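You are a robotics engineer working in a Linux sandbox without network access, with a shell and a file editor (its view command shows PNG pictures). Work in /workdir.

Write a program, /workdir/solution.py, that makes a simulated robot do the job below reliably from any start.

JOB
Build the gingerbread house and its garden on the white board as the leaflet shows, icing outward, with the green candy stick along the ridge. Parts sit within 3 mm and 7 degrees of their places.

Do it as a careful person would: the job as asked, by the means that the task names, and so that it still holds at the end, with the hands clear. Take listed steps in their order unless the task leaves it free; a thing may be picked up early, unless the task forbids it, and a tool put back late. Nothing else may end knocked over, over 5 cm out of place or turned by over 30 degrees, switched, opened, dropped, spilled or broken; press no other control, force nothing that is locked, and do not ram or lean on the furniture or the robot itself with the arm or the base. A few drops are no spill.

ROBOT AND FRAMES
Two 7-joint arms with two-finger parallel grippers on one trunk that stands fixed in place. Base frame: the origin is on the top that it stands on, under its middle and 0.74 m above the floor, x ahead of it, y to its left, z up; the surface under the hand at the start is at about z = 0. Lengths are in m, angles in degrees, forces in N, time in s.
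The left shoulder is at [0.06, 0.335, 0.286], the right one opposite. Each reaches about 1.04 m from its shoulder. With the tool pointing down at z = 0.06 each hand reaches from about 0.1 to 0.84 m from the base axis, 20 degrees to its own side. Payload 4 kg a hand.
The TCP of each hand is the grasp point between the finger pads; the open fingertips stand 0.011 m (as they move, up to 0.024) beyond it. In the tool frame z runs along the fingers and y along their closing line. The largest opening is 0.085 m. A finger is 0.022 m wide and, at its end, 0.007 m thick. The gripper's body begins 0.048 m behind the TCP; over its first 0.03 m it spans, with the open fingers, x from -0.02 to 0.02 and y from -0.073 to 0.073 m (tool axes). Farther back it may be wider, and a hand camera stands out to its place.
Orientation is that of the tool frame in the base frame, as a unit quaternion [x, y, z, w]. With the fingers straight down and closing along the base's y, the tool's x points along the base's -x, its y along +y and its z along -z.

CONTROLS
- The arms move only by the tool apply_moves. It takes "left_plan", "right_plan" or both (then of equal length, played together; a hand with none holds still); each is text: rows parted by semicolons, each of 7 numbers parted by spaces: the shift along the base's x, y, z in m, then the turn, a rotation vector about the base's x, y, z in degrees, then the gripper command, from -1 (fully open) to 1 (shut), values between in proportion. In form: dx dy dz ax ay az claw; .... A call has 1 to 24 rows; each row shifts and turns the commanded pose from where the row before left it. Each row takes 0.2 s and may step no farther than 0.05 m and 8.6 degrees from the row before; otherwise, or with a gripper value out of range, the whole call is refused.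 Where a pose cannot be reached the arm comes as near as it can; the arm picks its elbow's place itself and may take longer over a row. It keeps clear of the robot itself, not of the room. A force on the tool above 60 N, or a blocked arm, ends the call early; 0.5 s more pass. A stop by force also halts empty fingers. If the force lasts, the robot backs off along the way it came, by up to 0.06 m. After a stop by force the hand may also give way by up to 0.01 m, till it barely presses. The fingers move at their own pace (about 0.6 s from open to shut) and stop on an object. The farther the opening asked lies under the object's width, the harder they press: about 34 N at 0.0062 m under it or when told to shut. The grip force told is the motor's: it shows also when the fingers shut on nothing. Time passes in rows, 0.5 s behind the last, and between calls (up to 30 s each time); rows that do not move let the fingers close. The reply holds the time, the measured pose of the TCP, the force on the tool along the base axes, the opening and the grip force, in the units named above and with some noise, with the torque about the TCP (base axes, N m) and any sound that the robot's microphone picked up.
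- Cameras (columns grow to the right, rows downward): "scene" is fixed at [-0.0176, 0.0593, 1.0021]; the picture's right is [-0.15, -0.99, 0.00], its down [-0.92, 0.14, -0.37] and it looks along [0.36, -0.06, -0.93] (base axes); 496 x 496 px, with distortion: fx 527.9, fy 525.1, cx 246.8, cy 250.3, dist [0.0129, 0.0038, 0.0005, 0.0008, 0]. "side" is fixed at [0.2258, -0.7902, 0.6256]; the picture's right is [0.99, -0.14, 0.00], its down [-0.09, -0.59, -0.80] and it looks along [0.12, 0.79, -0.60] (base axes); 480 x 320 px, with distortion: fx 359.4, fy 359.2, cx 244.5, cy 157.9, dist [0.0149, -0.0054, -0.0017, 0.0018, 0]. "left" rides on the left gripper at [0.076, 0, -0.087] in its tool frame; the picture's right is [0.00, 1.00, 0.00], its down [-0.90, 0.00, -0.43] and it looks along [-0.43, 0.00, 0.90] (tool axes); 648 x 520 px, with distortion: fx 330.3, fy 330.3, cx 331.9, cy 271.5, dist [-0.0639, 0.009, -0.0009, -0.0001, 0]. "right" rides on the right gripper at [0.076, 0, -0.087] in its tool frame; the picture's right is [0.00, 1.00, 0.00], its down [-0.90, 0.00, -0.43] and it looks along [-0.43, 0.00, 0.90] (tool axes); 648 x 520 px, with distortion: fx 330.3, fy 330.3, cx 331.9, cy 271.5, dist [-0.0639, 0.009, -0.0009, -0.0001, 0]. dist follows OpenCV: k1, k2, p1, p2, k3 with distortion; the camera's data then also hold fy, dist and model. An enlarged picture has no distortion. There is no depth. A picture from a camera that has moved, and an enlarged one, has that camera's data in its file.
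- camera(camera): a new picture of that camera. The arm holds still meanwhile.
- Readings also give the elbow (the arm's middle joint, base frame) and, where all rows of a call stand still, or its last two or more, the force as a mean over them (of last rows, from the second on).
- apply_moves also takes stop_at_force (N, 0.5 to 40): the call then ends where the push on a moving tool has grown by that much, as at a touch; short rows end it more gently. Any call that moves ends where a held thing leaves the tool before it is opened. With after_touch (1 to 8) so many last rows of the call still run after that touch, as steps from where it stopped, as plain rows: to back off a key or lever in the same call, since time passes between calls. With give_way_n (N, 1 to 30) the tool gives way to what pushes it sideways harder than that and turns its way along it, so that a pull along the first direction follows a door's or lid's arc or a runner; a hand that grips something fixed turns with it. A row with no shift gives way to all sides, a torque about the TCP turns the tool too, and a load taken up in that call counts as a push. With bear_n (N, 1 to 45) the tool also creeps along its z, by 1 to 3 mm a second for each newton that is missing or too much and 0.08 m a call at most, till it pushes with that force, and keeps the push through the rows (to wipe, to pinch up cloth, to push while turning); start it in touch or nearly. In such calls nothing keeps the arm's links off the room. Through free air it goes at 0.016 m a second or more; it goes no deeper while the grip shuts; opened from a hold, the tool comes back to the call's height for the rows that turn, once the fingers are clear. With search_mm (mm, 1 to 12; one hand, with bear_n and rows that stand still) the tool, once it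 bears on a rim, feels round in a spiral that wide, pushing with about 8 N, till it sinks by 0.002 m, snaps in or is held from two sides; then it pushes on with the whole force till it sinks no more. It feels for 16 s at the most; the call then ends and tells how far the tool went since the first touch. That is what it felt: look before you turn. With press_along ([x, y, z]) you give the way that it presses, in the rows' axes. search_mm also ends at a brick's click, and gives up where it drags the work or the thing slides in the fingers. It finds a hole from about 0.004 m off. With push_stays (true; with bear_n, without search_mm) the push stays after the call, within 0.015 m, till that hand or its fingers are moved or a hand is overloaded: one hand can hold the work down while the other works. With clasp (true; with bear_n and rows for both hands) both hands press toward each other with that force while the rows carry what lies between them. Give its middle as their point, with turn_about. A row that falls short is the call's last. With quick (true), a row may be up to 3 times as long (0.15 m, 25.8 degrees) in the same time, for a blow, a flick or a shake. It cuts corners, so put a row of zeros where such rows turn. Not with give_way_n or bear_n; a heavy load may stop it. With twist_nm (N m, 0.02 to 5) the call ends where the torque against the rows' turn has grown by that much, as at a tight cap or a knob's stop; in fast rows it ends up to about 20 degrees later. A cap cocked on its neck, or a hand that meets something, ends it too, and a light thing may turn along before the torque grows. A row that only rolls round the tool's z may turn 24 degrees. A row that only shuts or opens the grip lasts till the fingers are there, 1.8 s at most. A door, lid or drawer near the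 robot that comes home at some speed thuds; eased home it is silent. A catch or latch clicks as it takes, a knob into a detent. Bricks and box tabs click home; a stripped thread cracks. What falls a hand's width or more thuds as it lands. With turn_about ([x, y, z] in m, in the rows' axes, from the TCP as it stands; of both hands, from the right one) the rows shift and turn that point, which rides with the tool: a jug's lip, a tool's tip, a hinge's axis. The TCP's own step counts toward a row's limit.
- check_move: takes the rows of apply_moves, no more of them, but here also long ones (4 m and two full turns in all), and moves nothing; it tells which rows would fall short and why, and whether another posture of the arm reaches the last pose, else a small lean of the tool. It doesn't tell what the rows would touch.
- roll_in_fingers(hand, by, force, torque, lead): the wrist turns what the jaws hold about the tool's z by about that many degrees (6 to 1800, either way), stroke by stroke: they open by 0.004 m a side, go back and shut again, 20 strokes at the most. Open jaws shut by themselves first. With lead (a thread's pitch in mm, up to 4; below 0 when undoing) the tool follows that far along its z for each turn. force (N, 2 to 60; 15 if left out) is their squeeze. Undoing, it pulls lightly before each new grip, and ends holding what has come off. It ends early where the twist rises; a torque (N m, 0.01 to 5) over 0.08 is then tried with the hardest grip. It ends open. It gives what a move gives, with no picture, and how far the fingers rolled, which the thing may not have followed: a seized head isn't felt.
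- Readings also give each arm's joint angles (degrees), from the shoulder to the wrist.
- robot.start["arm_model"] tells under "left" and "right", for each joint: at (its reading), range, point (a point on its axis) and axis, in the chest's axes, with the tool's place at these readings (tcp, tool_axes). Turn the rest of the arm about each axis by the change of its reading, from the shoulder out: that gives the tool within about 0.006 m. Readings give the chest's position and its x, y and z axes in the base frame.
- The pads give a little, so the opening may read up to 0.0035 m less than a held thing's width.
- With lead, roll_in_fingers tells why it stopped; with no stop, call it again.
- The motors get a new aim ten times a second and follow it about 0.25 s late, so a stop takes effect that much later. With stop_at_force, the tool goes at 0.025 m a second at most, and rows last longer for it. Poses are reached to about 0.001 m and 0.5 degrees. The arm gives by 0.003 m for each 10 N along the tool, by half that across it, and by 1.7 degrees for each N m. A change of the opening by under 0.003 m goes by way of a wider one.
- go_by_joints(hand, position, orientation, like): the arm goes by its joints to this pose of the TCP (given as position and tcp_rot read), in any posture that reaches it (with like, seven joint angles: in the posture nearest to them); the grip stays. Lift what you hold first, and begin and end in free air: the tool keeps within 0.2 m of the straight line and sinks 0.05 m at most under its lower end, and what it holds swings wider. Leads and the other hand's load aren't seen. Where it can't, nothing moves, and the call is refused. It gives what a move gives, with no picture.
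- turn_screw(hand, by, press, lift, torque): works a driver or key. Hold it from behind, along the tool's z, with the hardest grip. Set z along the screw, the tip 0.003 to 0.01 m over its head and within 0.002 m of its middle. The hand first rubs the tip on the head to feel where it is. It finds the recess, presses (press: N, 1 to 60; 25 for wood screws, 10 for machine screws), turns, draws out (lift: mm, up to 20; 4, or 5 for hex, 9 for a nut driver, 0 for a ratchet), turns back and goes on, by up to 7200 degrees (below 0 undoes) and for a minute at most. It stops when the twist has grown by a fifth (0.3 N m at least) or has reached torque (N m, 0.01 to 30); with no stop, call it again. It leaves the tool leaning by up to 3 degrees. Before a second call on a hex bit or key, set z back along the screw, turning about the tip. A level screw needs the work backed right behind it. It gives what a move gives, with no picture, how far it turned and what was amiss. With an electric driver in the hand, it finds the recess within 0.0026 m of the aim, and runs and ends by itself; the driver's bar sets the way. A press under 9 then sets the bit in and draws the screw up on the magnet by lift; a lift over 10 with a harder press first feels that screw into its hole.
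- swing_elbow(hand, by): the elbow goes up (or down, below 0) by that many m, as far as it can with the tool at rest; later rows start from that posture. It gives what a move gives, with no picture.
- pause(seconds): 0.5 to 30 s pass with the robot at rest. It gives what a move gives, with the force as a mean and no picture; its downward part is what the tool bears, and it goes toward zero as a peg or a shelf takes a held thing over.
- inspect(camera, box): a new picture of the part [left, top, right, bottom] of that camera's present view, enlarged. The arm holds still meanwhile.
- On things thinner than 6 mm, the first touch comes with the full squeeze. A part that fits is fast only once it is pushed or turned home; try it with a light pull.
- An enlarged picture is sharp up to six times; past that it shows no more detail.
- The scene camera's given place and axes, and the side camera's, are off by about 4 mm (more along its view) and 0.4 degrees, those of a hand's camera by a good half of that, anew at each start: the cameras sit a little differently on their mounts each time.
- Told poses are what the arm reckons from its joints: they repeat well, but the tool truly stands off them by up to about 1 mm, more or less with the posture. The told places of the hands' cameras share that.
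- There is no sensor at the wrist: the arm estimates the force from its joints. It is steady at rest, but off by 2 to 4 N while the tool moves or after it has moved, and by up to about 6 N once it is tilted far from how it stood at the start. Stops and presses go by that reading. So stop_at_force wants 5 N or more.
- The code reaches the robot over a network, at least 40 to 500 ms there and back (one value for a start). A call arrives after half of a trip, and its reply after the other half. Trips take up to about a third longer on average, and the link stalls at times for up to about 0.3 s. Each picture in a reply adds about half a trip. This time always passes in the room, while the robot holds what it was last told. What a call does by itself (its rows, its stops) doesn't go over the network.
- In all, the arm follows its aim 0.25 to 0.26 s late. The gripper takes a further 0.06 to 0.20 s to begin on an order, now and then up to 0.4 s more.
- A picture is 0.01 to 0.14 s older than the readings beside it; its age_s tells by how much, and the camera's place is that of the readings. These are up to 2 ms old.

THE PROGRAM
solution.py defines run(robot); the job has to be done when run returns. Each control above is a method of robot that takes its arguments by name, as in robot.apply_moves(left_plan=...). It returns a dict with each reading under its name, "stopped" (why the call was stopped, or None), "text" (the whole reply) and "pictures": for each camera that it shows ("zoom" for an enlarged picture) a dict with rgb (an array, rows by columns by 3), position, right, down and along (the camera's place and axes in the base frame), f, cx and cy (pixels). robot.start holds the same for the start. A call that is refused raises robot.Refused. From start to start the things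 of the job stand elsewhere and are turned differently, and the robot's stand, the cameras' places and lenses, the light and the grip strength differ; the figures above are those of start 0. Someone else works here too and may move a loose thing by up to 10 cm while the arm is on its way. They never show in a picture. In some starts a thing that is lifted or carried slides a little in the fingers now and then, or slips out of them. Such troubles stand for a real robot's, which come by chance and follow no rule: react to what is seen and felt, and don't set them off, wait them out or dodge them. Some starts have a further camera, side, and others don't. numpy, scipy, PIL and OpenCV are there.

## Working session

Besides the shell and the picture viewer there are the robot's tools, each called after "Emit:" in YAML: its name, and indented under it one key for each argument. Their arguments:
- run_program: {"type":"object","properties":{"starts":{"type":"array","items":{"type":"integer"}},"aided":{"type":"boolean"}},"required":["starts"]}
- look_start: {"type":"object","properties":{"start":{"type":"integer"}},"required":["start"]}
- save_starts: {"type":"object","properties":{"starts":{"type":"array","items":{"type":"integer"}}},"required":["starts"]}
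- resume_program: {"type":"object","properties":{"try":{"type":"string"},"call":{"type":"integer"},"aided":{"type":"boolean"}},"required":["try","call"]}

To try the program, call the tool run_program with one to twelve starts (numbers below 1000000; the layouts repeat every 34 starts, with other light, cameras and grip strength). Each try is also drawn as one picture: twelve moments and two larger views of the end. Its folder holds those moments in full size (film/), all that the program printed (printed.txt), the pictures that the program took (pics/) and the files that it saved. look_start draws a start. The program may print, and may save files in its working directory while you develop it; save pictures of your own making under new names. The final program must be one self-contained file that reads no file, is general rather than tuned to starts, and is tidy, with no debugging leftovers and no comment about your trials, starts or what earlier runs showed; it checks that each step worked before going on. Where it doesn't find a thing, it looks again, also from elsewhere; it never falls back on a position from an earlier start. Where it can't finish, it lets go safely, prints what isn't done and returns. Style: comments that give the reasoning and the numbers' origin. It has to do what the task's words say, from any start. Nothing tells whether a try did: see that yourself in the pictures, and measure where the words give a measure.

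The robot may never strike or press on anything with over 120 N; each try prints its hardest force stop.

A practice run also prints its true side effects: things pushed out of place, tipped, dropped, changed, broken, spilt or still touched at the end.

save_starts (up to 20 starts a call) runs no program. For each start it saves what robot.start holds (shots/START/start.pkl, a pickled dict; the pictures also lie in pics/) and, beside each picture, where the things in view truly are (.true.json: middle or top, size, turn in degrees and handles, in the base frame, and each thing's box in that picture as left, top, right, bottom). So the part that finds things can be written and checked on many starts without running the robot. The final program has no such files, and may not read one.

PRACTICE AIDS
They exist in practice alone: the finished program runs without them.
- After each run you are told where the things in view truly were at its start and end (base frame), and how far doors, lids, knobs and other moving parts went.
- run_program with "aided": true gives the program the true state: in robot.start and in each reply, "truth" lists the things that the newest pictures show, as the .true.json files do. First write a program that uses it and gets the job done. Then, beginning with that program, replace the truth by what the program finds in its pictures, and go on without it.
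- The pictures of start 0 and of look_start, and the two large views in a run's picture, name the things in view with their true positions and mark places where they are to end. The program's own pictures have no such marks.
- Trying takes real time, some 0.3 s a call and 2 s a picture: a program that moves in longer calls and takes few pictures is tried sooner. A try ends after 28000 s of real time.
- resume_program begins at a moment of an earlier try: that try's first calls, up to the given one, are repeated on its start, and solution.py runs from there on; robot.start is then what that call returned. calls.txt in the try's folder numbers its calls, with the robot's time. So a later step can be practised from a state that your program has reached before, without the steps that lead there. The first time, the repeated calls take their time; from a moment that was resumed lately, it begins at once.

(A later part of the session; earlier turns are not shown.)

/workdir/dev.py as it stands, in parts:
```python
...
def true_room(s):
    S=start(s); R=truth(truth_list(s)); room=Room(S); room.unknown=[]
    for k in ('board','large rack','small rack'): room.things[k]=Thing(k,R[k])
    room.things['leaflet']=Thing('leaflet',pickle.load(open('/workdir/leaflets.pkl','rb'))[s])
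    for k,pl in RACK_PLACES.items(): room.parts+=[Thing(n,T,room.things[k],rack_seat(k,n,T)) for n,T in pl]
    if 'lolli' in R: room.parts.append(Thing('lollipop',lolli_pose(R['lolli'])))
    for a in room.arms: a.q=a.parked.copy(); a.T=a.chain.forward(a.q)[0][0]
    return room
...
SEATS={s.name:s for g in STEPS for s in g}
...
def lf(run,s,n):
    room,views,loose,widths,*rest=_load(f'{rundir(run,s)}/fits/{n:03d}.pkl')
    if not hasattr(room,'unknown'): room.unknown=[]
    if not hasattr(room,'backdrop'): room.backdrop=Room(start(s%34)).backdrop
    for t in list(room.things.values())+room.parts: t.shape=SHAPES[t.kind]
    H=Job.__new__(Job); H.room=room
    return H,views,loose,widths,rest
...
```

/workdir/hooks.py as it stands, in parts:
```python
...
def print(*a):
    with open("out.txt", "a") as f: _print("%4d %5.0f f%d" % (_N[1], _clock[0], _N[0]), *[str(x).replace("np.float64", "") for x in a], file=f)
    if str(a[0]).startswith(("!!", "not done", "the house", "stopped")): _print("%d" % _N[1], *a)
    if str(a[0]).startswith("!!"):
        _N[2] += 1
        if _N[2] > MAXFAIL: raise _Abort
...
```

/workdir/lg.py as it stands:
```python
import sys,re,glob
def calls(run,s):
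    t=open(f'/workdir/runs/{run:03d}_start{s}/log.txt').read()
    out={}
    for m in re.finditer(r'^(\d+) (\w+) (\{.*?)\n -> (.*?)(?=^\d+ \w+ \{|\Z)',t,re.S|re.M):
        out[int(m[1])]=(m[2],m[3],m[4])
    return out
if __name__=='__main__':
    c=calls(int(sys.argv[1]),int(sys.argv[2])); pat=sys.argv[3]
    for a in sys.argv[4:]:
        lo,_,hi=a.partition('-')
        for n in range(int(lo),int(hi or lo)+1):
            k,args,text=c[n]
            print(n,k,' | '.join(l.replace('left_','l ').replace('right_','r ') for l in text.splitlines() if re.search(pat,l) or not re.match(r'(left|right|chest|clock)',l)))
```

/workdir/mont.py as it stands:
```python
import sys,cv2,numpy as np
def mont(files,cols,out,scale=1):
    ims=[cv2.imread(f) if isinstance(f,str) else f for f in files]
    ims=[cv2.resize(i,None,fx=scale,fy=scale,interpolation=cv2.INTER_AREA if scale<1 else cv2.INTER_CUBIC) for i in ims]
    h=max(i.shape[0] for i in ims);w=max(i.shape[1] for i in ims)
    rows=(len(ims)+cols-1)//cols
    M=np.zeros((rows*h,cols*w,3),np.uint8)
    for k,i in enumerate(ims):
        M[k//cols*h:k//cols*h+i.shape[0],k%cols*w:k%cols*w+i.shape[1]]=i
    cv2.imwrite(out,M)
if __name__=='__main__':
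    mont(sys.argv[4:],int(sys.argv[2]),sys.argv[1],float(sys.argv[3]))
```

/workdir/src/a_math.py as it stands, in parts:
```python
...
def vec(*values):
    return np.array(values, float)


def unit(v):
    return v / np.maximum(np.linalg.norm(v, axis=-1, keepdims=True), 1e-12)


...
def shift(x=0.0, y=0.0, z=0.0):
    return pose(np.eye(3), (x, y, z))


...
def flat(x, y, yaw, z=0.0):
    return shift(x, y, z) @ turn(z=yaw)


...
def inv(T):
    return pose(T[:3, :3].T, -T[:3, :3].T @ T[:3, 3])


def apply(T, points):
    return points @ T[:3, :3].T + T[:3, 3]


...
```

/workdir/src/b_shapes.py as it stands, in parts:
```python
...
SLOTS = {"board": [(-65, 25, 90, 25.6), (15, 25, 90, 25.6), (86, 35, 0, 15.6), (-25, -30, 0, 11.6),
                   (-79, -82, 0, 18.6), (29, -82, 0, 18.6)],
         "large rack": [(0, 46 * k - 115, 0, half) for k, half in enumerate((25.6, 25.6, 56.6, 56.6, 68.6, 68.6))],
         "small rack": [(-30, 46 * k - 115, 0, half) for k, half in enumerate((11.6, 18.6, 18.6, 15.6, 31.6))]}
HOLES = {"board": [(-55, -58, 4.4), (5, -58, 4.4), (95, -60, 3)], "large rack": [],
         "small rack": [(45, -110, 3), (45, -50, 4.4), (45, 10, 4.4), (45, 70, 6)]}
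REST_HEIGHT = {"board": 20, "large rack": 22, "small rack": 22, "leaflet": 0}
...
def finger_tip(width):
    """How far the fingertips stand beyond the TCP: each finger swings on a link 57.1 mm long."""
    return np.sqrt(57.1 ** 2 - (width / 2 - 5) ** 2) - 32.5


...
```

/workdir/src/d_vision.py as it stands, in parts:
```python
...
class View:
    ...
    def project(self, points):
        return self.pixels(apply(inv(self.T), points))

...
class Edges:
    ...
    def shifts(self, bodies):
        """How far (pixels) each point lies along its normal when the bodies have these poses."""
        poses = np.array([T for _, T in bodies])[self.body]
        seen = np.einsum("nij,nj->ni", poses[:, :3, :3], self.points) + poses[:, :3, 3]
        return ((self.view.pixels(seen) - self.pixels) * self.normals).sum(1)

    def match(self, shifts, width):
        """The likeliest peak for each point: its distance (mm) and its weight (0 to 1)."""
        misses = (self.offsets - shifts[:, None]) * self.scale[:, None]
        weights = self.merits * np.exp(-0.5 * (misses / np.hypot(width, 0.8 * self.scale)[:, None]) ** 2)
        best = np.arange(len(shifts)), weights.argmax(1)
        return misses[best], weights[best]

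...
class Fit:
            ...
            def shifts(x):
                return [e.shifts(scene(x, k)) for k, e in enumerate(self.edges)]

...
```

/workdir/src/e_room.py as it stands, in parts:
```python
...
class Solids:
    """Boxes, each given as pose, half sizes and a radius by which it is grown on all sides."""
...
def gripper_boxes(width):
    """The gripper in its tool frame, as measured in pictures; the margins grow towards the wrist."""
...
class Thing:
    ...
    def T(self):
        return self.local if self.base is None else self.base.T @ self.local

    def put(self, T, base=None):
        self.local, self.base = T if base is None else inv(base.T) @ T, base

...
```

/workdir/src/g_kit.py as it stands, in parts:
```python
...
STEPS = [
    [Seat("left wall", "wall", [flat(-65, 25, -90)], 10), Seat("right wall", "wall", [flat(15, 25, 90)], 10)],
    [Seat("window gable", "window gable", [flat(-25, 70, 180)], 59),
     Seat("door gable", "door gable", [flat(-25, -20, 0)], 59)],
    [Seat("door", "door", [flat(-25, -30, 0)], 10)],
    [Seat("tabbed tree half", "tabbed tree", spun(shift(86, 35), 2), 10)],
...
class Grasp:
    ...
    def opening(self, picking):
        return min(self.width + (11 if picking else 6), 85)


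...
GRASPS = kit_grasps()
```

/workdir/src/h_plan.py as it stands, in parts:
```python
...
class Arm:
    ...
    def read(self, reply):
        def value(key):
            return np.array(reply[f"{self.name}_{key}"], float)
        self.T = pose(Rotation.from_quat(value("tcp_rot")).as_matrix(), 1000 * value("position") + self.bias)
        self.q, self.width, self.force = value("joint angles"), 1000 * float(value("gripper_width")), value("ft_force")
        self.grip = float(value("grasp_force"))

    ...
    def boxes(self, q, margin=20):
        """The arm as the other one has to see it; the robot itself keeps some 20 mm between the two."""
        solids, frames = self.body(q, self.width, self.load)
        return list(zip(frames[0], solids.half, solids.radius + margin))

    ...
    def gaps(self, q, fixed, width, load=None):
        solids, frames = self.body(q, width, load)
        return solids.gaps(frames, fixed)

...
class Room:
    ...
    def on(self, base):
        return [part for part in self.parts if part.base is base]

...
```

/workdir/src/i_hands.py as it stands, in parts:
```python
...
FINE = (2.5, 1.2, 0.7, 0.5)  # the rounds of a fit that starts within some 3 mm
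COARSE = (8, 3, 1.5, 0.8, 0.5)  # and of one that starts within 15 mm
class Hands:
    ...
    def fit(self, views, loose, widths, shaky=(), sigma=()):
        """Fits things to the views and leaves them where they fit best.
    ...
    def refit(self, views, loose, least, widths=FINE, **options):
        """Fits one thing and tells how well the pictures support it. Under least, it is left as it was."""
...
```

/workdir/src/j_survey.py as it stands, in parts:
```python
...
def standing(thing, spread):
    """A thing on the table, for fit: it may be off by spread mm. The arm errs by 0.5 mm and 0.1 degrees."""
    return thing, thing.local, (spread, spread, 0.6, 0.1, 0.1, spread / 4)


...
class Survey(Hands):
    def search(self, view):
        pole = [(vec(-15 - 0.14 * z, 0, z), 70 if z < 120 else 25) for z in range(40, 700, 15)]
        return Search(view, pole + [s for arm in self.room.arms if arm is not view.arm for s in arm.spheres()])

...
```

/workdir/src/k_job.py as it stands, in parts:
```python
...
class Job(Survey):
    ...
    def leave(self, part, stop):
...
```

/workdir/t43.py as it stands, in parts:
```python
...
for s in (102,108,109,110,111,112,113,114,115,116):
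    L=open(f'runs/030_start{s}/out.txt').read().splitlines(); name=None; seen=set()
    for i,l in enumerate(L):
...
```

View /tmp/m.png

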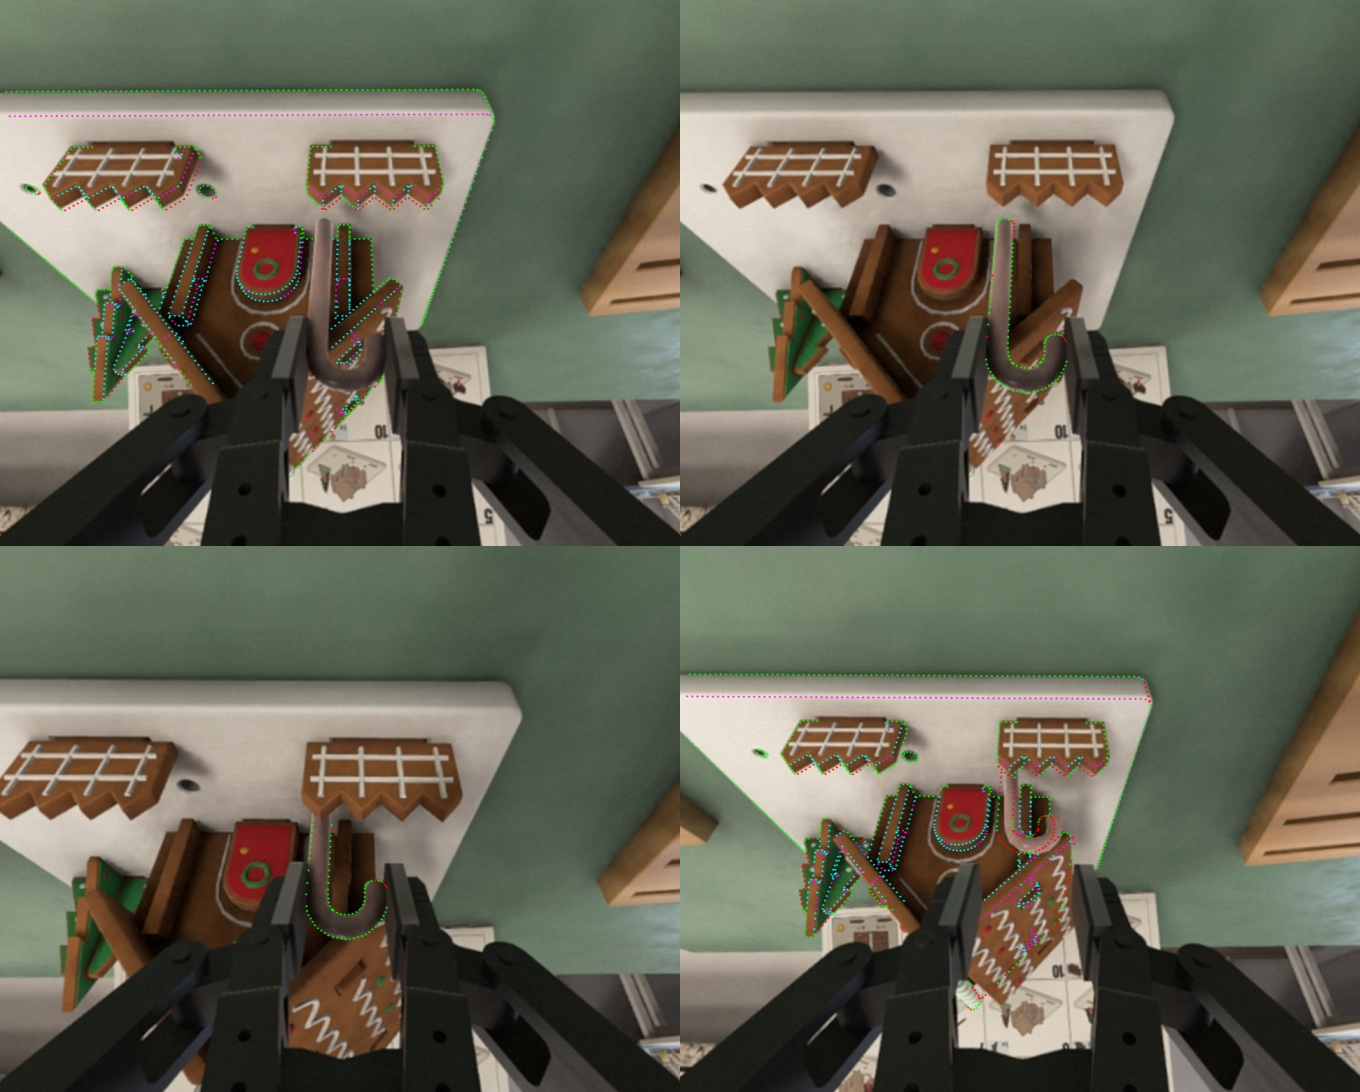

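```bash
cd /workdir && export OMP_NUM_THREADS=1 && grep -H "slipped" runs/0*/out.txt | cut -c1-120; ls runs | wc -l; cat > t51.py <<'E'
from dev import *
import re
from lg import calls
room=true_room(0)
b=room.things['board']
# finished house
for g in STEPS[:-1]:
    for s in g:
        p=next(p for p in room.parts if p.kind==s.kind and not p.done); p.local,p.base,p.done=s.poses[0],b,True
fixed=Solids([bx for p in room.parts if p.done for bx in p.boxes()])
for name in ('left cane',):
    s=SEATS[name]; T=b.T@s.poses[0]
    for g in GRASPS['cane']:
        outs=np.array([shift(z=z)@T@g.T for z in np.linspace(0,37,20)])
        S=Solids(gripper_boxes(g.width)); a=S.gaps(outs[:,None]@S.T,fixed).min()
        backs=np.array([T@g.T@shift(z=-d) for d in np.linspace(0,60,20)])
        S=Solids(gripper_boxes(g.opening(False))); c=S.gaps(backs[:,None]@S.T,fixed).min()
        if min(a,c)>0: print(name,g.width,g.T[:3,2],g.T[:3,0],apply(g.T,vec(0,0,finger_tip(g.width))),round(g.cost,2),round(a,1),round(c,1))
E
python t51.py
```

```text
runs/023_start104/out.txt:  89   231 f15 !! left wall: it slipped out of the fingers
runs/029_start101/out.txt: 133   264 f43 !! door: it slipped out of the fingers
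runs/029_start104/out.txt: 260   533 f97 !! left roof: it slipped out of the fingers
runs/029_start105/out.txt: 139   279 f51 !! door: it slipped out of the fingers
runs/029_start107/out.txt: 161   361 f55 !! door: it slipped out of the fingers
runs/030_start112/out.txt: 410   740 f154 !! right cane: it slipped out of the fingers
runs/030_start113/out.txt: 296   497 f94 !! candy stick: it slipped out of the fingers
runs/030_start114/out.txt: 205   384 f64 !! door: it slipped out of the fingers
91
left cane 30.4 [ 0.   -0.26 -0.97] [-0.   -0.97  0.26] [11.   -3.88 49.51] 0.6 1.1 1.5
left cane 30.4 [ 0.   -0.26 -0.97] [-0.    0.97 -0.26] [11.   -3.88 49.51] 0.6 1.1 1.5
left cane 30.4 [ 0.   -0.26 -0.97] [-0.   -0.97  0.26] [11.   -2.07 56.27] 0.9 2.9 3.2
left cane 30.4 [ 0.   -0.26 -0.97] [-0.    0.97 -0.26] [11.   -2.07 56.27] 0.9 2.9 3.2
left cane 30.4 [ 0.   -0.5  -0.87] [-0.   -0.87  0.5 ] [11.   -4.   57.07] 1.2 3.0 3.3
left cane 30.4 [ 0.   -0.5  -0.87] [-0.    0.87 -0.5 ] [11.   -4.   57.07] 1.2 3.0 3.3
left cane 30.4 [ 0.   -0.71 -0.71] [-0.   -0.71  0.71] [11.   -5.66 58.34] 1.5 3.3 3.8
left cane 30.4 [ 0.   -0.71 -0.71] [-0.    0.71 -0.71] [11.   -5.66 58.34] 1.5 3.3 3.8
left cane 30.4 [ 0.   -0.07 -1.  ] [-0.   -1.    0.07] [11.    5.3  54.02] 1.0 2.9 3.3
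left cane 30.4 [ 0.   -0.07 -1.  ] [-0.    1.   -0.07] [11.    5.3  54.02] 1.0 2.9 3.3
left cane 30.4 [ 0.   -0.71 -0.71] [-0.   -0.71  0.71] [11.    3.39 66.39] 1.8 12.4 12.9
left cane 30.4 [ 0.   -0.71 -0.71] [-0.    0.71 -0.71] [11.    3.39 66.39] 1.8 12.4 12.9
left cane 30.4 [ 0.   -0.87 -0.5 ] [-0.   -0.5   0.87] [11.    1.47 63.85] 1.8 11.5 11.5
left cane 30.4 [ 0.   -0.87 -0.5 ] [-0.    0.5  -0.87] [11.    1.47 63.85] 1.8 11.5 11.5
left cane 30.4 [ 0. -1. -0.] [-0. -0.  1.] [11.  -2.8 63. ] 1.8 3.0 3.0
left cane 30.4 [ 0. -1. -0.] [-0.  0. -1.] [11.  -2.8 63. ] 1.8 3.0 3.0
```

```bash
cd /workdir && cat > t52.py <<'E'
import re,glob
from lg import calls
for d in sorted(glob.glob('runs/0[23]*_start*')):
    run,s=int(d[5:8]),int(d.split('start')[1])
    try: L=open(d+'/out.txt').read().splitlines()
    except: continue
    c=None; name=None
    for i,l in enumerate(L):
        m=re.search(r'plan (\w+ \w+|\w+) [\d.]+ .*\(.leave., .(\w+)',l)
        if m: name,h=m[1],m[2]
        if name and 'roof' in name and re.search(r'f\d+  in ',l):
            c=c or calls(run,s); n=int(l.split()[0])
            g=lambda n,k:re.search(h+'_'+k+r': (.*)',c[n][2])[1]
            v=next((x for x in L[i:i+14] if 'verify' in x or '!!' in x),'')
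            print(run,s,name,l.split('in ')[1],'|',g(n-1,'gripper_width'),g(n-1,'grasp_force'),'->',g(n,'gripper_width'),g(n,'grasp_force'),'|',v[16:70])
E
python t52.py | tail -42
```

```text
29 100 left roof 1.2 [ 0.6 -0.3 -1.1 -0.3  0.2  0.2] | 0.0067 2.3 -> 0.0067 2.7 |  verify 1 [ 0.2  0.1  0.3  0.  -0.1  0.1]
29 100 right roof 0.5 [ 0.1 -0.7 -0.5  0.   0.1  0. ] | 0.0144 0.1 -> 0.0144 0.0 |  verify 1 [ 0.2  0.   0.5  0.   0.  -0.1]
29 102 left roof 0.0 [-0.4 -0.3 -0.3  0.3 -0.2 -0. ] | 0.0067 5.5 -> 0.0067 4.7 | verify 1 [-0.  -0.1  0.  -0.1 -0.1 -0.1]
29 102 right roof 0.2 [ 0.3 -0.1 -0.2 -0.2  0.5  0.1] | 0.0067 6.5 -> 0.0067 6.2 | verify 1 [ 0.5  0.  -0.2 -0.2 -0.1  0.2]
29 103 left roof 0.3 [-0.1 -0.2 -0.6  0.6  0.4  0.2] | 0.0066 3.5 -> 0.0066 2.7 | verify 1 [ 0.2  0.4  0.4  0.1 -0.1  0.1]
29 103 right roof -0.8 [-0.5  0.6  0.8 -0.1 -0.  -0.1] | 0.0129 0.0 -> 0.0129 0.0 |  verify 1 [-0.1  0.2  0.2 -0.1 -0.  -0.2]
29 103 right roof 7.2 [ 1.2 -4.8 -5.2 -0.6 -0.3  0.2] | 0.0066 4.5 -> 0.007 4.9 | !! right roof: it didn't go in
29 103 right roof -0.9 [-0.4  1.2  0.9  0.  -0.2  0.4] | 0.0066 4.6 -> 0.0066 5.3 |  verify 1 [ 0.   0.1 -0.7 -0.3  0.  -0.2]
29 103 right roof -0.9 [ 0.1  0.8  0.6  0.1 -0.2  0.1] | 0.0066 5.2 -> 0.0082 8.2 |  verify 2 [ 6.7  0.6  0.6 -0.5  0.8 -7.7]
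29 104 right roof 0.5 [-0.5  0.  -0.9 -0.4  0.1 -0.4] | 0.0067 5.0 -> 0.0067 3.6 | verify 1 [-0.2 -0.4  0.3  0.1  0.1 -0. ]
29 104 left roof -1.2 [ 0.3 -0.4  1.2 -0.1  0.2  0.1] | 0.0067 4.4 -> 0.0071 3.7 | verify 1 [ 0.   0.  -0.7 -0.  -0.   0. ]
30 102 left roof 0.8 [ 0.7 -0.  -1.1  0.   0.1  0.4] | 0.0067 5.4 -> 0.0067 5.3 | verify 1 [-0.1  0.2  0.1 -0.2 -0.1 -0.2]
30 102 right roof 0.1 [ 0.   0.  -0.2 -0.3 -0.3 -0.3] | 0.0067 3.2 -> 0.0067 3.1 | verify 1 [-1.3  0.5 -0.1  0.6  1.1 -0.6]
30 108 right roof 0.7 [ 0.1  0.1 -0.9 -0.  -0.2  0. ] | 0.0067 2.7 -> 0.0067 2.0 | verify 1 [ 0.1 -0.1 -0.  -0.   0.   0. ]
30 108 left roof -0.3 [ 0.7  0.  -0.3 -0.   0.2  0.1] | 0.0067 2.3 -> 0.0067 2.6 | verify 1 [ 0.9  0.8  0.3  0.3 -1.5  0.4]
30 111 left roof 0.2 [ 0.1  0.4 -0.7  0.  -0.1  0.2] | 0.0067 2.0 -> 0.0067 2.0 | verify 1 [ 0.1  0.   0.2 -0.2 -0.  -0.2]
30 111 right roof -0.4 [-0.5 -1.2 -0.6  0.2 -0.2 -0.1] | 0.0067 2.7 -> 0.0067 2.6 | verify 2 [-0.7  0.5 -0.4 -0.5  0.9  0.6]
30 112 left roof 0.4 [ 0.3  0.3 -0.7 -0.1  0.1  0.1] | 0.0068 4.4 -> 0.0068 4.4 | verify 1 [ 0.1  0.1  0.3  0.1 -0.1  0.1]
30 112 right roof 0.0 [-0.4  0.3 -0.5 -0.  -0.4 -0.1] | 0.0068 3.6 -> 0.0068 3.8 |  verify 2 [-0.7  0.2 -0.8 -0.8  1.   0.2]
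30 113 left roof -0.2 [-0.5 -0.3 -0.3  0.3 -0.3  0.1] | 0.0068 2.5 -> 0.0068 2.6 | verify 1 [ 0.1 -0.1  0.1  0.1 -0.1  0.1]
30 113 right roof -0.4 [ 0.9  0.4 -0.4  0.4  0.2 -0.1] | 0.0068 1.9 -> 0.0072 3.0 | verify 1 [-0.8 -0.7  0.3 -0.3  1.4  0.4]
30 115 left roof 1.3 [-0.9 -0.4 -1.   0.3  0.4  0.3] | 0.0068 3.3 -> 0.0068 3.7 | verify 1 [-0.2 -0.2  0.1  0.1  0.   0.1]
30 115 right roof -0.8 [-1.3  0.  -0.1  0.1 -0.3  0.3] | 0.0068 4.4 -> 0.0072 4.7 | verify 1 [-0.8  0.4 -0.1  0.8  0.5 -0.7]
30 116 right roof 0.9 [ 0.1 -0.1 -1.4  0.2  0.3 -0. ] | 0.0067 3.8 -> 0.0067 3.9 |  verify 1 [-0.1 -0.   0.3  0.1 -0.  -0.1]
30 116 left roof 1.2 [ 0.2 -0.7 -1.1 -0.4 -0.2 -0. ] | 0.0067 3.9 -> 0.0073 4.8 |  verify 2 [-11.8   1.2   1.6  -3.6  -9.9   7.6]
```

```bash
cd /workdir && export OMP_NUM_THREADS=1 && cat > t53.py <<'E'
from dev import *
ims=[]
for s,n in ((116,117),(111,92),(113,90),(115,None)):
    if n is None: continue
    H,views,loose,widths,rest=lf(30,s,n); v=views[0]
    im=cv2.resize(v.rgb[120:330,270:400,::-1].astype(np.uint8),None,fx=3.4,fy=3.4,interpolation=cv2.INTER_CUBIC)
    b=H.room.things['board']; H.refit(views,standing(b,3),0,COARSE)
    im=(255*(im/255.)**0.7).astype(np.uint8)
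    for p in H.room.parts:
        if 'gable' in p.kind or p.base in H.room.arms:
            for e in p.shape.edges:
                a,c=((v.project(apply(p.T,e))-(270,120)+.5)*3.4*16).astype(int)
                if p.kind=='roof' and np.abs(e[:,0]).max()>50: continue
                cv2.line(im,tuple(a),tuple(c),(0,255,0) if p.kind=='roof' else (255,255,0),1,cv2.LINE_AA,4)
    ims.append(im)
mont(ims,3,'/tmp/m.png')
E
python t53.py
```

```text
  refit board 0.99 561 [ 0.9 -0.5 -1.1  0.   0.1  0. ]
  refit board 1.0 670 [ 0.1 -0.  -0.4 -0.2  0.1  0. ]
  refit board 1.0 498 [ 0.1 -0.1 -0.  -0.   0.1 -0.1]
```

View /tmp/m.png

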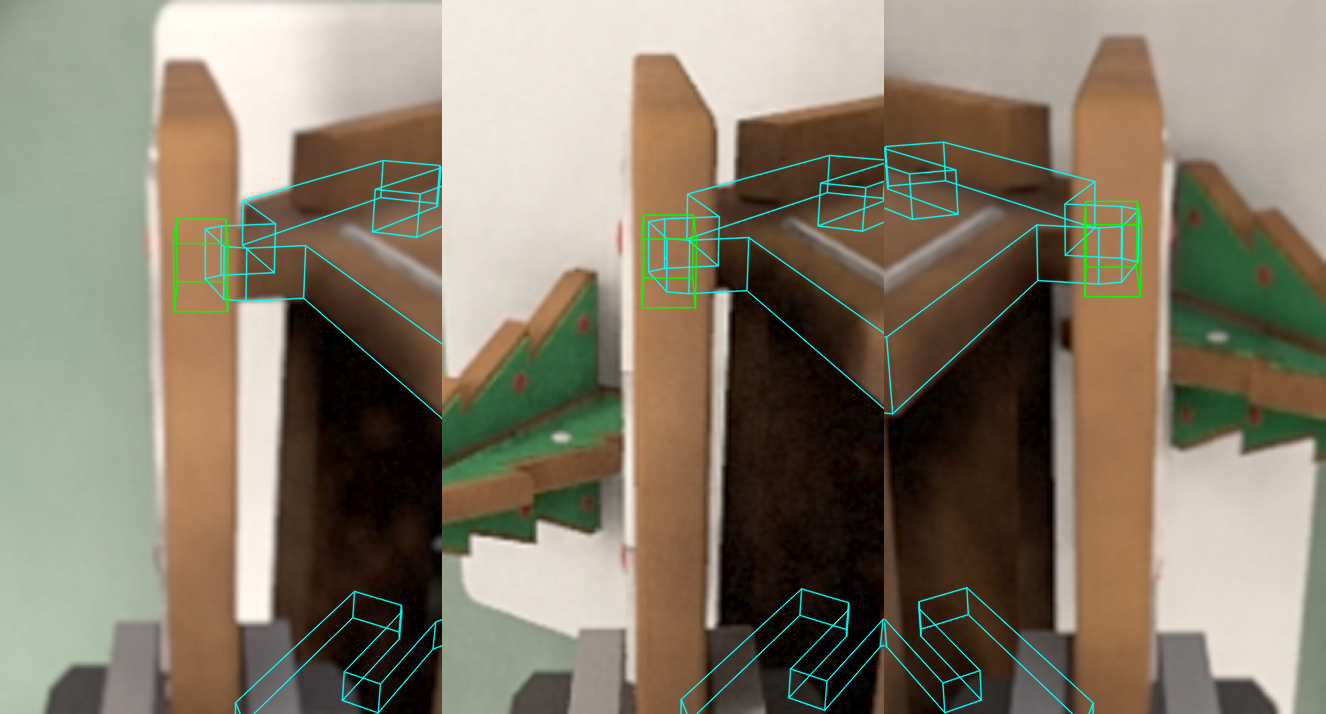

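```bash
cd /workdir && python lg.py 23 104 'left_(position|gripper_w|grasp_f)' 84-89 | cut -c1-250; grep -n -B6 "slipped" runs/029_start104/out.txt | cut -c1-140; python lg.py 29 104 '(left|right)_(gripper_w|grasp_f)' 255-260 | cut -c1-250;  python lg.py 30 113 'right_(position|gripper_w|grasp_f)' 293-296 | cut -c1-250; grep -B3 -A7 "board isn't" runs/030_start115/out.txt | cut -c1-140; grep -B8 -A12 "didn't go in" runs/030_start102/out.txt | cut -c1-140
```

```text
84 check_move every row is in reach
85 apply_moves l position: [0.0134, 0.6057, 0.45] | l gripper_width: 0.0853 | l grasp_force: 0.0
86 apply_moves l position: [0.0134, 0.6057, 0.45] | l gripper_width: 0.0853 | l grasp_force: 0.0
87 camera taken
88 check_move every row is in reach
89 apply_moves l position: [0.0134, 0.6057, 0.45] | l gripper_width: 0.0853 | l grasp_force: 0.1 | heard: thud | stopped in row 24 (right hand): the held thing left the tool; the commanded pose is now the measured one
180- 254   520 f92   refit roof 0.33 700 [-9.2  0.2  6.5 -0.1 -4.1  0.1]
181- 254   520 f93   refit roof 0.34 697 [-0.2  0.   0.  -0.  -0.2  0. ]
182- 258   525 f94   fingers [  0.89 248.25]
183- 258   525 f95   refit roof 0.34 609 [34.6  0.3 -0.6 -0.  16.6  0.2]
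184- 258   525 f96   refit roof 0.34 610 [-0.1  0.1  0.3  0.  -0.1  0.1]
185- 258   525 f97   refit roof 0.35 605 [-0.2  0.   0.2 -0.  -0.3  0. ]
186: 260   533 f97 !! left roof: it slipped out of the fingers
255 check_move every row is in reach
256 apply_moves l gripper_width: 0.0071 | l grasp_force: 6.1 | r gripper_width: 0.0128 | r grasp_force: 0.1
257 camera taken
258 inspect 3.12 times; it has an f, cx and cy of its own
259 check_move every row is in reach
260 apply_moves l gripper_width: 0.0063 | l grasp_force: 0.1 | r gripper_width: 0.0128 | r grasp_force: 0.0 | heard: thud | stopped in row 24 (left hand): the held thing left the tool; the commanded pose is now the measured one
293 apply_moves r position: [0.3796, -0.4306, 0.1011] | r gripper_width: 0.0108 | r grasp_force: 15.0
294 apply_moves r position: [0.3797, -0.4309, 0.1411] | r gripper_width: 0.0108 | r grasp_force: 15.6
295 check_move every row is in reach
296 apply_moves r position: [0.3475, -0.2535, 0.1655] | r gripper_width: 0.0056 | r grasp_force: 0.0 | stopped in row 18 (right hand): the held thing left the tool; the commanded pose is now the measured one
 287   504 f92  grip 56 54.6 55.1 2.1
 289   506 f92  grip 56 54.4 54.0 5.3
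 294   514 f93   refit board 0.64 586 [ 0.1  1.   2.1  0.1 -0.5 -0.2]
 294   514 f93 !! left fence: the board isn't where it was
 300   524 f93 over board 0.95 0.95 [1. 1.]
 300   524 f93 over large rack 1.0 1.0 [2. 1.]
 300   524 f93 over small rack 0.95 0.95 [2. 0.]
 300   524 f93 over leaflet 1.0 1.0 [1. 0.]
 300   524 f93 plan left fence 2.4 [('leave', 'right', 'left fence')] 54.0 [-0.   -0.57 -0.82] [ 0. -7. 13.]
 304   538 f94   refit board 0.66 589 [-0.1  0.8  1.9  0.  -0.4 -0.1]
 304   538 f94 !! left fence: the board isn't where it was
 310   548 f94 over board 0.95 0.95 [1. 1.]
 310   548 f94 over large rack 1.0 1.0 [3. 1.]
 310   548 f94 over small rack 0.97 0.97 [2. 0.]
 310   548 f94 over leaflet 1.0 1.0 [1. 0.]
 310   548 f94 plan left fence 2.6 [('leave', 'right', 'a slot of the small rack'), ('take', 'right', 'a slot of the small rack'), ('leave',
 313   558 f95   refit small rack 1.0 543 [0.1 0.4 0.5 0.  0.  0.1]
 313   558 f96  held 1.0 240 3.6 0.6 True
 373   680 f125   refit lollipop 0.92 222 [ 0.3 -0.9 -0.8  1.5  0.3  0.2]
 373   680 f125  measured [ 1.1 -1.3 -2.5  5.   1.3  0.5]
 373   680 f125 plan lollipop 0.5 [('leave', 'left', 'lollipop')] 24.8 [-0.96  0.23 -0.18] [-6.  2. 66.]
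 377   690 f126   refit board 0.99 304 [ 1.   0.4  1.2 -0.   0.  -0. ]
 377   690 f127  held 0.9 91 0.8 3.0 False
 380   694 f127   line [-0.3 -0.7 -0.2 -0.2 -0.  -0.3]
 382   713 f127   search None chest axes: [[1.0, 0.0, 0.0001], [0.0, 1.0, 0.0], [-0.0001, 0.0, 1.0]]
 382   713 f127  in 9.9 [ 1.6 -1.5 -9.9  0.5 -0.3  3.5]
 383   715 f127 !! lollipop: it didn't go in
 387   720 f128   fingers [  0.82 103.44]
 387   720 f129   refit lollipop 0.96 210 [-0.5  8.8  4.2  1.1  6.3 -8.5]
 387   720 f130   refit lollipop 0.91 224 [ 0.1  0.4 -0.2 -0.5 -0.2  0.1]
 387   720 f131   refit lollipop 0.91 230 [ 0.   0.2 -0.3 -0.4 -0.3  0.1]
 387   720 f131  measured [ 1.8  4.8  0.5  0.2  5.7 -8.3]
 387   720 f131 plan lollipop 0.2 [('leave', 'left', 'lollipop')] 24.8 [-0.92  0.28 -0.26] [-6.  3. 62.]
 390   725 f132   refit board 0.93 300 [-0.3  0.3  0.1  0.  -0.   0. ]
 390   725 f133  held 0.79 87 1.6 2.9 False
 393   730 f133   line [ 0.4 -0.   0.3  0.2  0.  -0.1]
 394   732 f133  in 1.2 [-0.8  0.1 -1.2  0.1 -0.1 -0.2]
 395   732 f134  held 0.75 96 0.0 1.6 False
 398   736 f135   refit board 0.99 367 [-0.1 -1.4 -0.4 -0.1  0.  -0.1]
```

```bash
cd /workdir && ls runs/023_start104/film runs/030_start113/film | tr '\n' ' '; python - <<'E'
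import cv2,glob
from mont import mont
fs=[sorted(glob.glob(f'runs/{d}/film/*'))[-1] for d in ('023_start104','029_start104','030_start113','030_start109','030_start114','029_start101')]
print(fs,[cv2.imread(f).shape for f in fs])
for d in ('023_start104','029_start104','030_start113'):
    print(cv2.imread(f'runs/{d}/film.png').shape)
E
sed -n 160,181p runs/029_start104/out.txt | cut -c1-150; tail -12 runs/023_start104/out.txt | cut -c1-150
```

```text
runs/023_start104/film: 00_0s.png 01_19s.png 02_31s.png 03_51s.png 04_71s.png 05_87s.png 06_118s.png 07_138s.png 08_170s.png 09_199s.png 10_237s.png 11_260s.png  runs/030_start113/film: 00_0s.png 01_23s.png 02_53s.png 03_80s.png 04_104s.png 05_131s.png 06_174s.png 07_218s.png 08_279s.png 09_350s.png 10_435s.png 11_510s.png ['runs/023_start104/film/11_260s.png', 'runs/029_start104/film/11_561s.png', 'runs/030_start113/film/11_510s.png', 'runs/030_start109/film/11_428s.png', 'runs/030_start114/film/11_395s.png', 'runs/029_start101/film/11_278s.png'] [(400, 640, 3), (400, 640, 3), (400, 640, 3), (400, 640, 3), (400, 640, 3), (400, 640, 3)]
(1000, 1280, 3)
(1000, 1280, 3)
(1000, 1280, 3)
 231   484 f82  held 1.0 0.9 0.3 False
 234   489 f82   line [-0.6 -0.3 -0.2 -0.1 -0.3  0.3]
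 235   491 f82  in -1.2 [ 0.3 -0.4  1.2 -0.1  0.2  0.1]
 236   491 f83   refit roof 1.0 70 [-3.3 -0.  -1.9  0.  -0.8 -0.1]
 236   491 f83  held 1.0 3.0 0.8 False
 239   495 f84   refit large rack 0.98 1204 [-0.2 -0.2  0.3 -0.1 -0.   0.2]
 239   495 f85   refit roof 0.93 126 [ 0.1 -0.  -0.7 -0.  -0.   0. ]
 239   495 f85  verify 1 [ 0.   0.  -0.7 -0.  -0.   0. ]
 239   495 f85  verify 1 [ 0.   0.  -0.7 -0.  -0.   0. ]
 239   495 f85 plan left roof 1.7 [('leave', 'left', 'left roof')] 6.6 [-0.77  0.   -0.64] [58.  0. 50.]
 243   500 f86   refit large rack 1.0 1368 [-0.6 -0.3 -0.  -0.1 -0.   0.1]
 243   500 f87   refit roof 1.0 122 [-0.  -0.2  0.  -0.5 -0.   0.2]
 245   505 f87  at [ 0.  -0.4 -0.3 -0.4  0.3  0.1]
 246   506 f87  grip 6.6 6.7 4.0
 250   514 f88   refit board 1.0 384 [ 0.2  0.3  0.2  0.1  0.1 -0. ]
 250   514 f89   refit roof 0.24 112 [ 0.4  0.1 -0.  -0.   0.1  0. ]
 250   514 f89  held 0.24 0.2 0.1 True
 250   514 f89 !! left roof: it has slid in the fingers
 254   520 f90   fingers [  0.97 255.42]
 254   520 f91   refit roof 0.29 692 [20.7  0.5 -5.2 -0.1  9.7  0.2]
 254   520 f92   refit roof 0.33 700 [-9.2  0.2  6.5 -0.1 -4.1  0.1]
 254   520 f93   refit roof 0.34 697 [-0.2  0.   0.  -0.  -0.2  0. ]
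  87   220 f15 over large rack 0.76 0.74 [5. 0.]
  87   220 f15 over small rack 0.88 0.91 [11.  0.]
  87   220 f15 over leaflet 0.06 0.04 [105.  24.]
  89   231 f15 !! left wall: it slipped out of the fingers
  93   238 f15 over board 0.14 0.18 [48. 90.]
  93   238 f15 over large rack 0.75 0.75 [5. 0.]
  93   238 f15 over small rack 0.89 0.89 [0. 0.]
  93   238 f15 over leaflet 0.04 0.03 [39.  8.]
  97   250 f16   refit board 0.11 1576 [ 11.3 -15.7  -0.1  -0.   -0.    1. ]
  98   250 f17 !! left wall: it can't be found
 101   260 f17 not done: left wall, right wall, window gable, door gable, door, tabbed tree half, pointed tree half, left roof, right roof, candy stic
 101   260 f17 real 386 cpu 31
```

```bash
cd /workdir && python mont.py /tmp/m.png 2 0.7 runs/030_start115/fits/{093,096}.jpg runs/030_start112/fits/{152,154}.jpg; sed -n '/plan left fence/,/plan right fence/p' runs/030_start115/out.txt | cut -c1-200 | grep -v over | head -60
```

```text
 279   487 f90 plan left fence 2.6 [('leave', 'right', 'left fence')] 56 [ 0.   -0.57 -0.82] [ 0. -7. 12.]
 284   498 f91   refit small rack 1.0 1753 [-0.2 -0.5 -0.8 -0.   0.  -0.1]
 284   498 f92   refit fence 1.0 151 [ 0.1  0.2 -0.1 -0.4  0.   0.1]
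 286   503 f92  at [-0.3 -0.  -0.3  0.   0.  -0.1]
 287   504 f92  grip 56 54.6 55.1 2.1
 289   506 f92  grip 56 54.4 54.0 5.3
 294   514 f93   refit board 0.64 586 [ 0.1  1.   2.1  0.1 -0.5 -0.2]
 294   514 f93 !! left fence: the board isn't where it was
 300   524 f93 plan left fence 2.4 [('leave', 'right', 'left fence')] 54.0 [-0.   -0.57 -0.82] [ 0. -7. 13.]
 304   538 f94   refit board 0.66 589 [-0.1  0.8  1.9  0.  -0.4 -0.1]
 304   538 f94 !! left fence: the board isn't where it was
 310   548 f94 plan left fence 2.6 [('leave', 'right', 'a slot of the small rack'), ('take', 'right', 'a slot of the small rack'), ('leave', 'right', 'left fence')] 54.0 [-0.   -0.57 -0.82] [ 0. -7. 1
 313   558 f95   refit small rack 1.0 543 [0.1 0.4 0.5 0.  0.  0.1]
 313   558 f96  held 1.0 240 3.6 0.6 True
 313   558 f96 !! left fence: it has slid in the fingers
 317   564 f97   fingers [  0.65 158.65]
 317   564 f98   refit fence 0.92 294 [-0.9  0.1  0.8  1.  -0.   1.1]
 317   564 f99   refit fence 0.91 297 [-0.  0.  0. -0.  0.  0.]
 317   564 f100   refit fence 0.99 310 [-0.6 -0.2  1.4  0.   0.7 -0.3]
 317   564 f100  measured [-1.6 -0.   2.2  1.   0.7  0.8]
 317   564 f100 plan left fence 2.5 [('leave', 'right', 'a slot of the small rack'), ('take', 'right', 'a slot of the small rack'), ('leave', 'right', 'left fence')] 54.0 [ 0.02 -0.58 -0.81] [ 0. -4. 
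 320   572 f101   refit small rack 1.0 546 [-0.2 -0.1 -0.1  0.   0.  -0. ]
 320   572 f102  held 1.0 229 1.7 1.6 True
 320   572 f102 !! left fence: it has slid in the fingers
 324   577 f103   fingers [  0.7  156.28]
 324   577 f104   refit fence 0.91 290 [ 0.6  0.3 -1.4 -0.2 -0.3  0.2]
 324   577 f105   refit fence 0.91 294 [-0.   0.1  0.  -0.   0.3  0.1]
 324   577 f106   refit fence 0.98 305 [-0.6 -0.3  1.3  0.2  0.2 -0.3]
 324   577 f106  measured [ 0.1  0.1 -0.1 -0.1  0.1  0. ]
 324   577 f106 plan left fence 2.5 [('leave', 'right', 'a slot of the small rack'), ('take', 'right', 'a slot of the small rack'), ('leave', 'right', 'left fence')] 54.0 [ 0.02 -0.58 -0.81] [ 0. -4. 
 327   585 f107   refit small rack 1.0 553 [ 0. -0. -0. -0.  0. -0.]
 327   585 f108  held 1.0 229 1.7 1.2 False
 330   589 f108   line [ 0.3 -0.5  0.1  0.3 -0.   0.1]
 331   591 f108  in -1.1 [ 0.8  0.5  1.1 -0.2 -0.3  0.1]
 332   591 f109  held 1.0 78 1.6 1.9 False
 335   594 f110   refit small rack 1.0 649 [-0.1  0.3 -0.  -0.2  0.   0. ]
 335   594 f111   refit fence 0.97 181 [-0.   0.9 -0.2 -1.3  0.   0.1]
 335   594 f111  verify 1 [-0.   1.2 -0.2 -1.3  0.   0.1]
 335   594 f111  verify 1 [-0.   1.2 -0.2 -1.3  0.   0.1]
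 335   594 f111 plan left fence 1.4 [('leave', 'right', 'left fence')] 6.6 [-0.26  0.   -0.97] [12.  0. 17.]
 339   600 f112   refit small rack 1.0 928 [ 0.9 -1.  -0.1 -0.2 -0.2  0.1]
 339   600 f113   refit fence 0.98 147 [-0.3 -0.2 -0.   0.6 -0.   0.5]
 341   605 f113  at [-1.  -0.3 -0.3 -0.1 -0.1 -0.2]
 342   606 f113  grip 6.6 6.2 7.2 0.1
 344   608 f113  grip 6.6 6.2 6.8 2.0
 346   610 f113  grip 6.6 6.2 6.8 4.2
 351   618 f114   refit board 1.0 488 [ 0.9  1.5  1.2  0.2  0.1 -0.4]
 351   618 f115  held 1.0 91 1.0 0.0 False
 354   622 f115   line [ 0.2  0.1 -0.4 -0.  -0.1 -0.1]
 355   624 f115  in 0.9 [-0.3 -0.2 -0.9  0.  -0.1  0. ]
 356   624 f116  held 1.0 91 0.8 0.3 False
 359   627 f117   refit board 1.0 549 [-0.2 -0.2 -0.4  0.2 -0.3  0.1]
 359   627 f118   refit fence 1.0 147 [-0.2 -0.1 -0.   0.2 -0.  -0.1]
 359   627 f118  verify 1 [-0.2 -0.1 -0.   0.2 -0.  -0.1]
 359   627 f118  verify 1 [-0.2 -0.1 -0.   0.2 -0.  -0.1]
 359   627 f118 plan right fence 1.7 [('leave', 'left', 'right fence')] 6.6 [ 0.5   0.   -0.87] [-9.  0. 18.]
```

View /tmp/m.png

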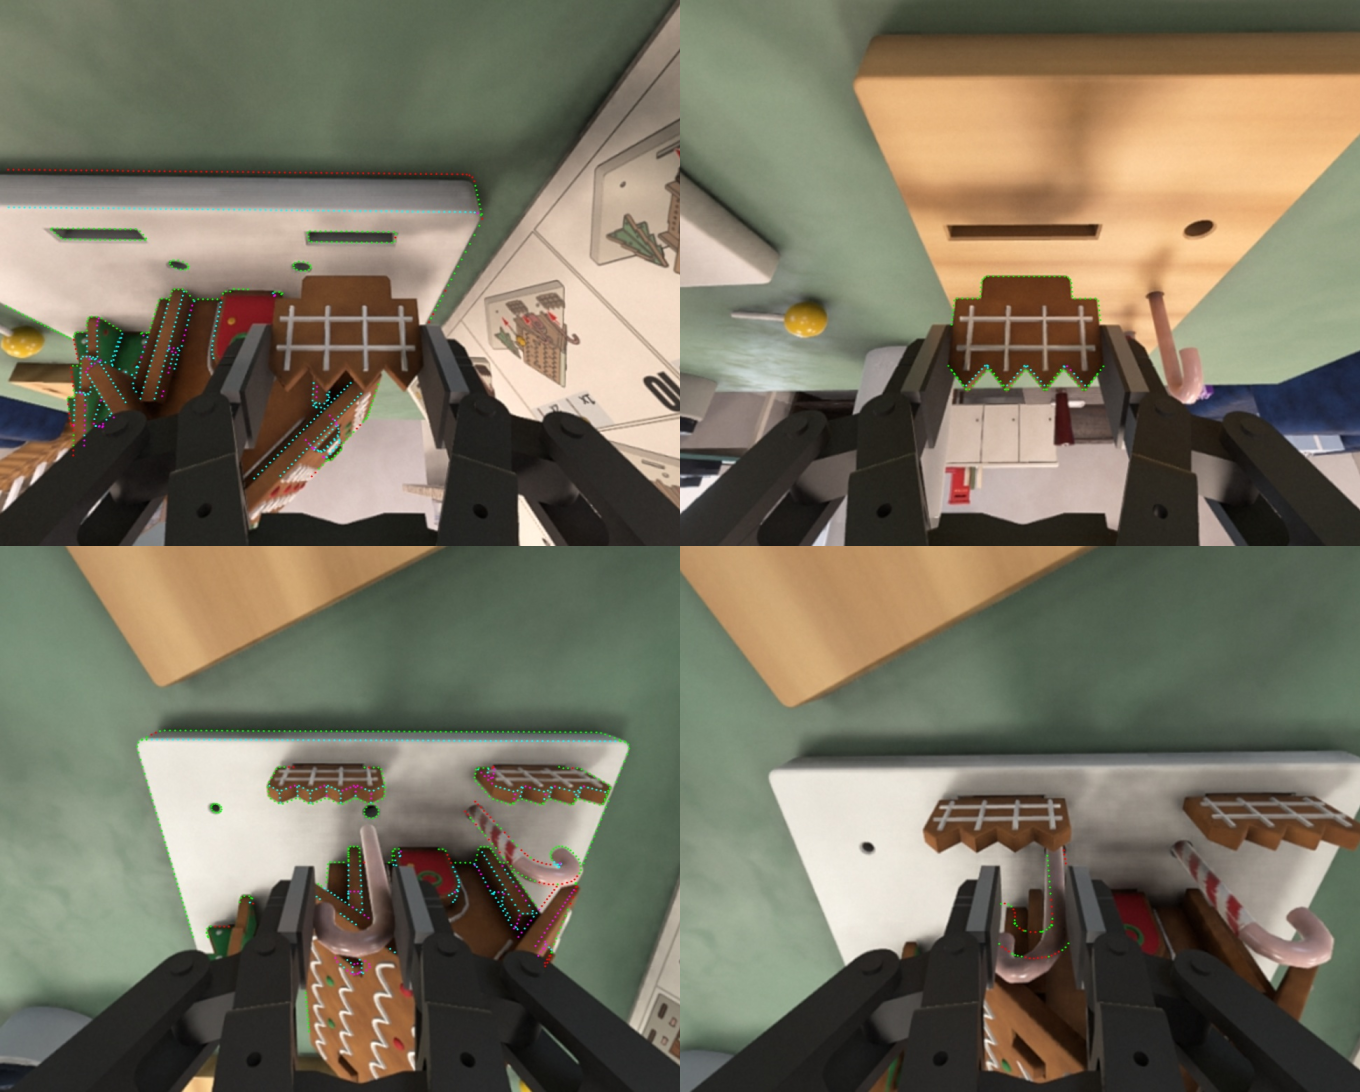

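```bash
cd /workdir && export OMP_NUM_THREADS=1 && cat > t54.py <<'E'
from dev import *
import builtins,re
P=builtins.print
def quiet(*a,**k): pass
print=quiet
rows=[]
kind=sys.argv[1]
for s in [102]+list(range(108,117)):
    L=open(f'runs/030_start{s}/out.txt').read().splitlines()
    ns=[int(re.search(r' f(\d+)',l)[1]) for l in L if 'refit '+kind in l][::2]
    for n in ns:
        H,views,loose,widths,rest=lf(30,s,n); b=H.room.things[kind]; v=views[0]
        H.fit(views,[standing(b,3)],COARSE)
        for p in H.room.on(b): p.put(p.T)
        f=H.fit(views,[standing(b,1)],FINE[1:]); e=f.edges[0]; m,w=e.match(e.shifts([(b.shape,inv(v.T)@b.T)]),1.2)
        eye=inv(b.T)@v.T
        for pt,nn,px,mm,ww,d,sc in zip(e.points,e.normals,e.pixels,m,w,e.distinct,e.scale):
            if ww<0.12: continue
            half=b.shape.corners.max(0)
            if abs(pt[2]+1.2)<.01:
                c=min([vec(x,y) for x,y,*_ in SLOTS[kind]+HOLES[kind]],key=lambda c:np.linalg.norm(c-pt[:2]))
                hole=any((c==h[:2]).all() for h in HOLES[kind])
                if hole: out=unit(np.r_[pt[:2]-c,0]); cl='hole'
                else:
                    x,y,yaw,hl=next(q for q in SLOTS[kind] if (c==q[:2]).all()); T=flat(x,y,yaw); q=apply(inv(T),pt)
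                    if abs(abs(q[1])-3.8)<.01: out=T[:3,1]*np.sign(q[1]); cl='long'
                    elif abs(abs(q[0])-hl)<.01: out=T[:3,0]*np.sign(q[0]); cl='end'
                    else: continue
            elif abs(pt[2])<.01 or abs(pt[2]+REST_HEIGHT[kind])<.01:
                cl='top' if abs(pt[2])<.01 else 'bottom'
                if abs(abs(pt[0])-half[0])<.01: out=vec(np.sign(pt[0]),0,0)
                elif abs(abs(pt[1])-half[1])<.01: out=vec(0,np.sign(pt[1]),0)
                else: continue
            else: continue
            toeye=eye[:3,3]-pt; ang=np.degrees(np.arctan2(toeye@out,toeye[2]))
            sign=np.sign((v.project(apply(b.T,pt+out*.5))-v.project(apply(b.T,pt)))@nn)
            rows.append((cl+('' if d else '*'),ang,mm*sign,sc))
for cl in sorted({r[0] for r in rows}):
    a=np.array([r[1:] for r in rows if r[0]==cl])
    P('%-8s'%cl,' '.join('%3d:%5.2f±%.2f(%d)'%(lo+10,np.median(x),x.std(),len(x)) for lo in range(-70,70,20) for x in [a[(a[:,0]>=lo)&(a[:,0]<lo+20),1]] if len(x)>20))
E
(python t54.py board > /tmp/o1 &  python t54.py "small rack" > /tmp/o2; wait); cat /tmp/o1; echo; cat /tmp/o2
```

```text
bottom     0:-0.09±0.15(1264)  20:-0.16±0.24(2932)  40:-0.04±0.06(173)
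end      -40:-0.09±0.50(194) -20:-0.15±0.49(408)   0:-0.35±0.43(346)  20:-0.40±0.36(328)  40:-0.01±0.36(124)
hole     -60:-0.03±0.72(39) -40:-0.00±0.47(358) -20:-0.09±0.40(663)   0:-0.43±0.40(830)  20:-0.51±0.45(669)  40:-0.60±0.57(327)  60:-0.55±0.54(37)
long     -60:-0.19±0.58(231) -40: 0.21±0.55(578) -20: 0.04±0.34(1385)   0:-0.05±0.28(1342)  20:-0.01±0.44(1371)  40:-0.24±0.62(554)  60:-0.26±0.64(218)
top      -60:-0.01±0.20(1128) -40:-0.04±0.15(6644) -20:-0.01±0.11(4634)   0: 0.06±0.19(3561)  20: 1.45±0.59(22)
top*       0: 0.51±0.73(506)  20: 0.89±0.39(2826)  40: 1.75±0.62(66)

bottom     0:-0.06±0.39(451)  20:-0.14±0.13(681)  40:-0.10±0.11(181)
end      -40:-0.09±0.24(78) -20: 0.14±0.39(68)   0: 0.06±0.48(61)  20: 0.22±0.30(96)  40: 0.13±0.19(60)
hole     -60:-0.01±0.41(29) -40:-0.17±0.29(105) -20:-0.35±0.30(118)   0:-0.43±0.46(114)  20:-0.39±0.39(154)  40:-0.50±0.26(128)  60:-0.69±0.14(25)
long     -60: 0.04±0.28(34) -40: 0.30±0.21(245) -20: 0.38±0.23(287)   0: 0.29±0.54(134)  20: 0.33±0.27(335)  40: 0.14±0.13(227)  60:-0.02±0.21(51)
top      -60:-0.05±0.13(388) -40:-0.01±0.09(2821) -20: 0.01±0.09(3233)   0: 0.03±0.15(960)
top*       0: 0.06±0.13(393)  20: 0.19±0.17(661)  40: 0.30±0.25(333)
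```

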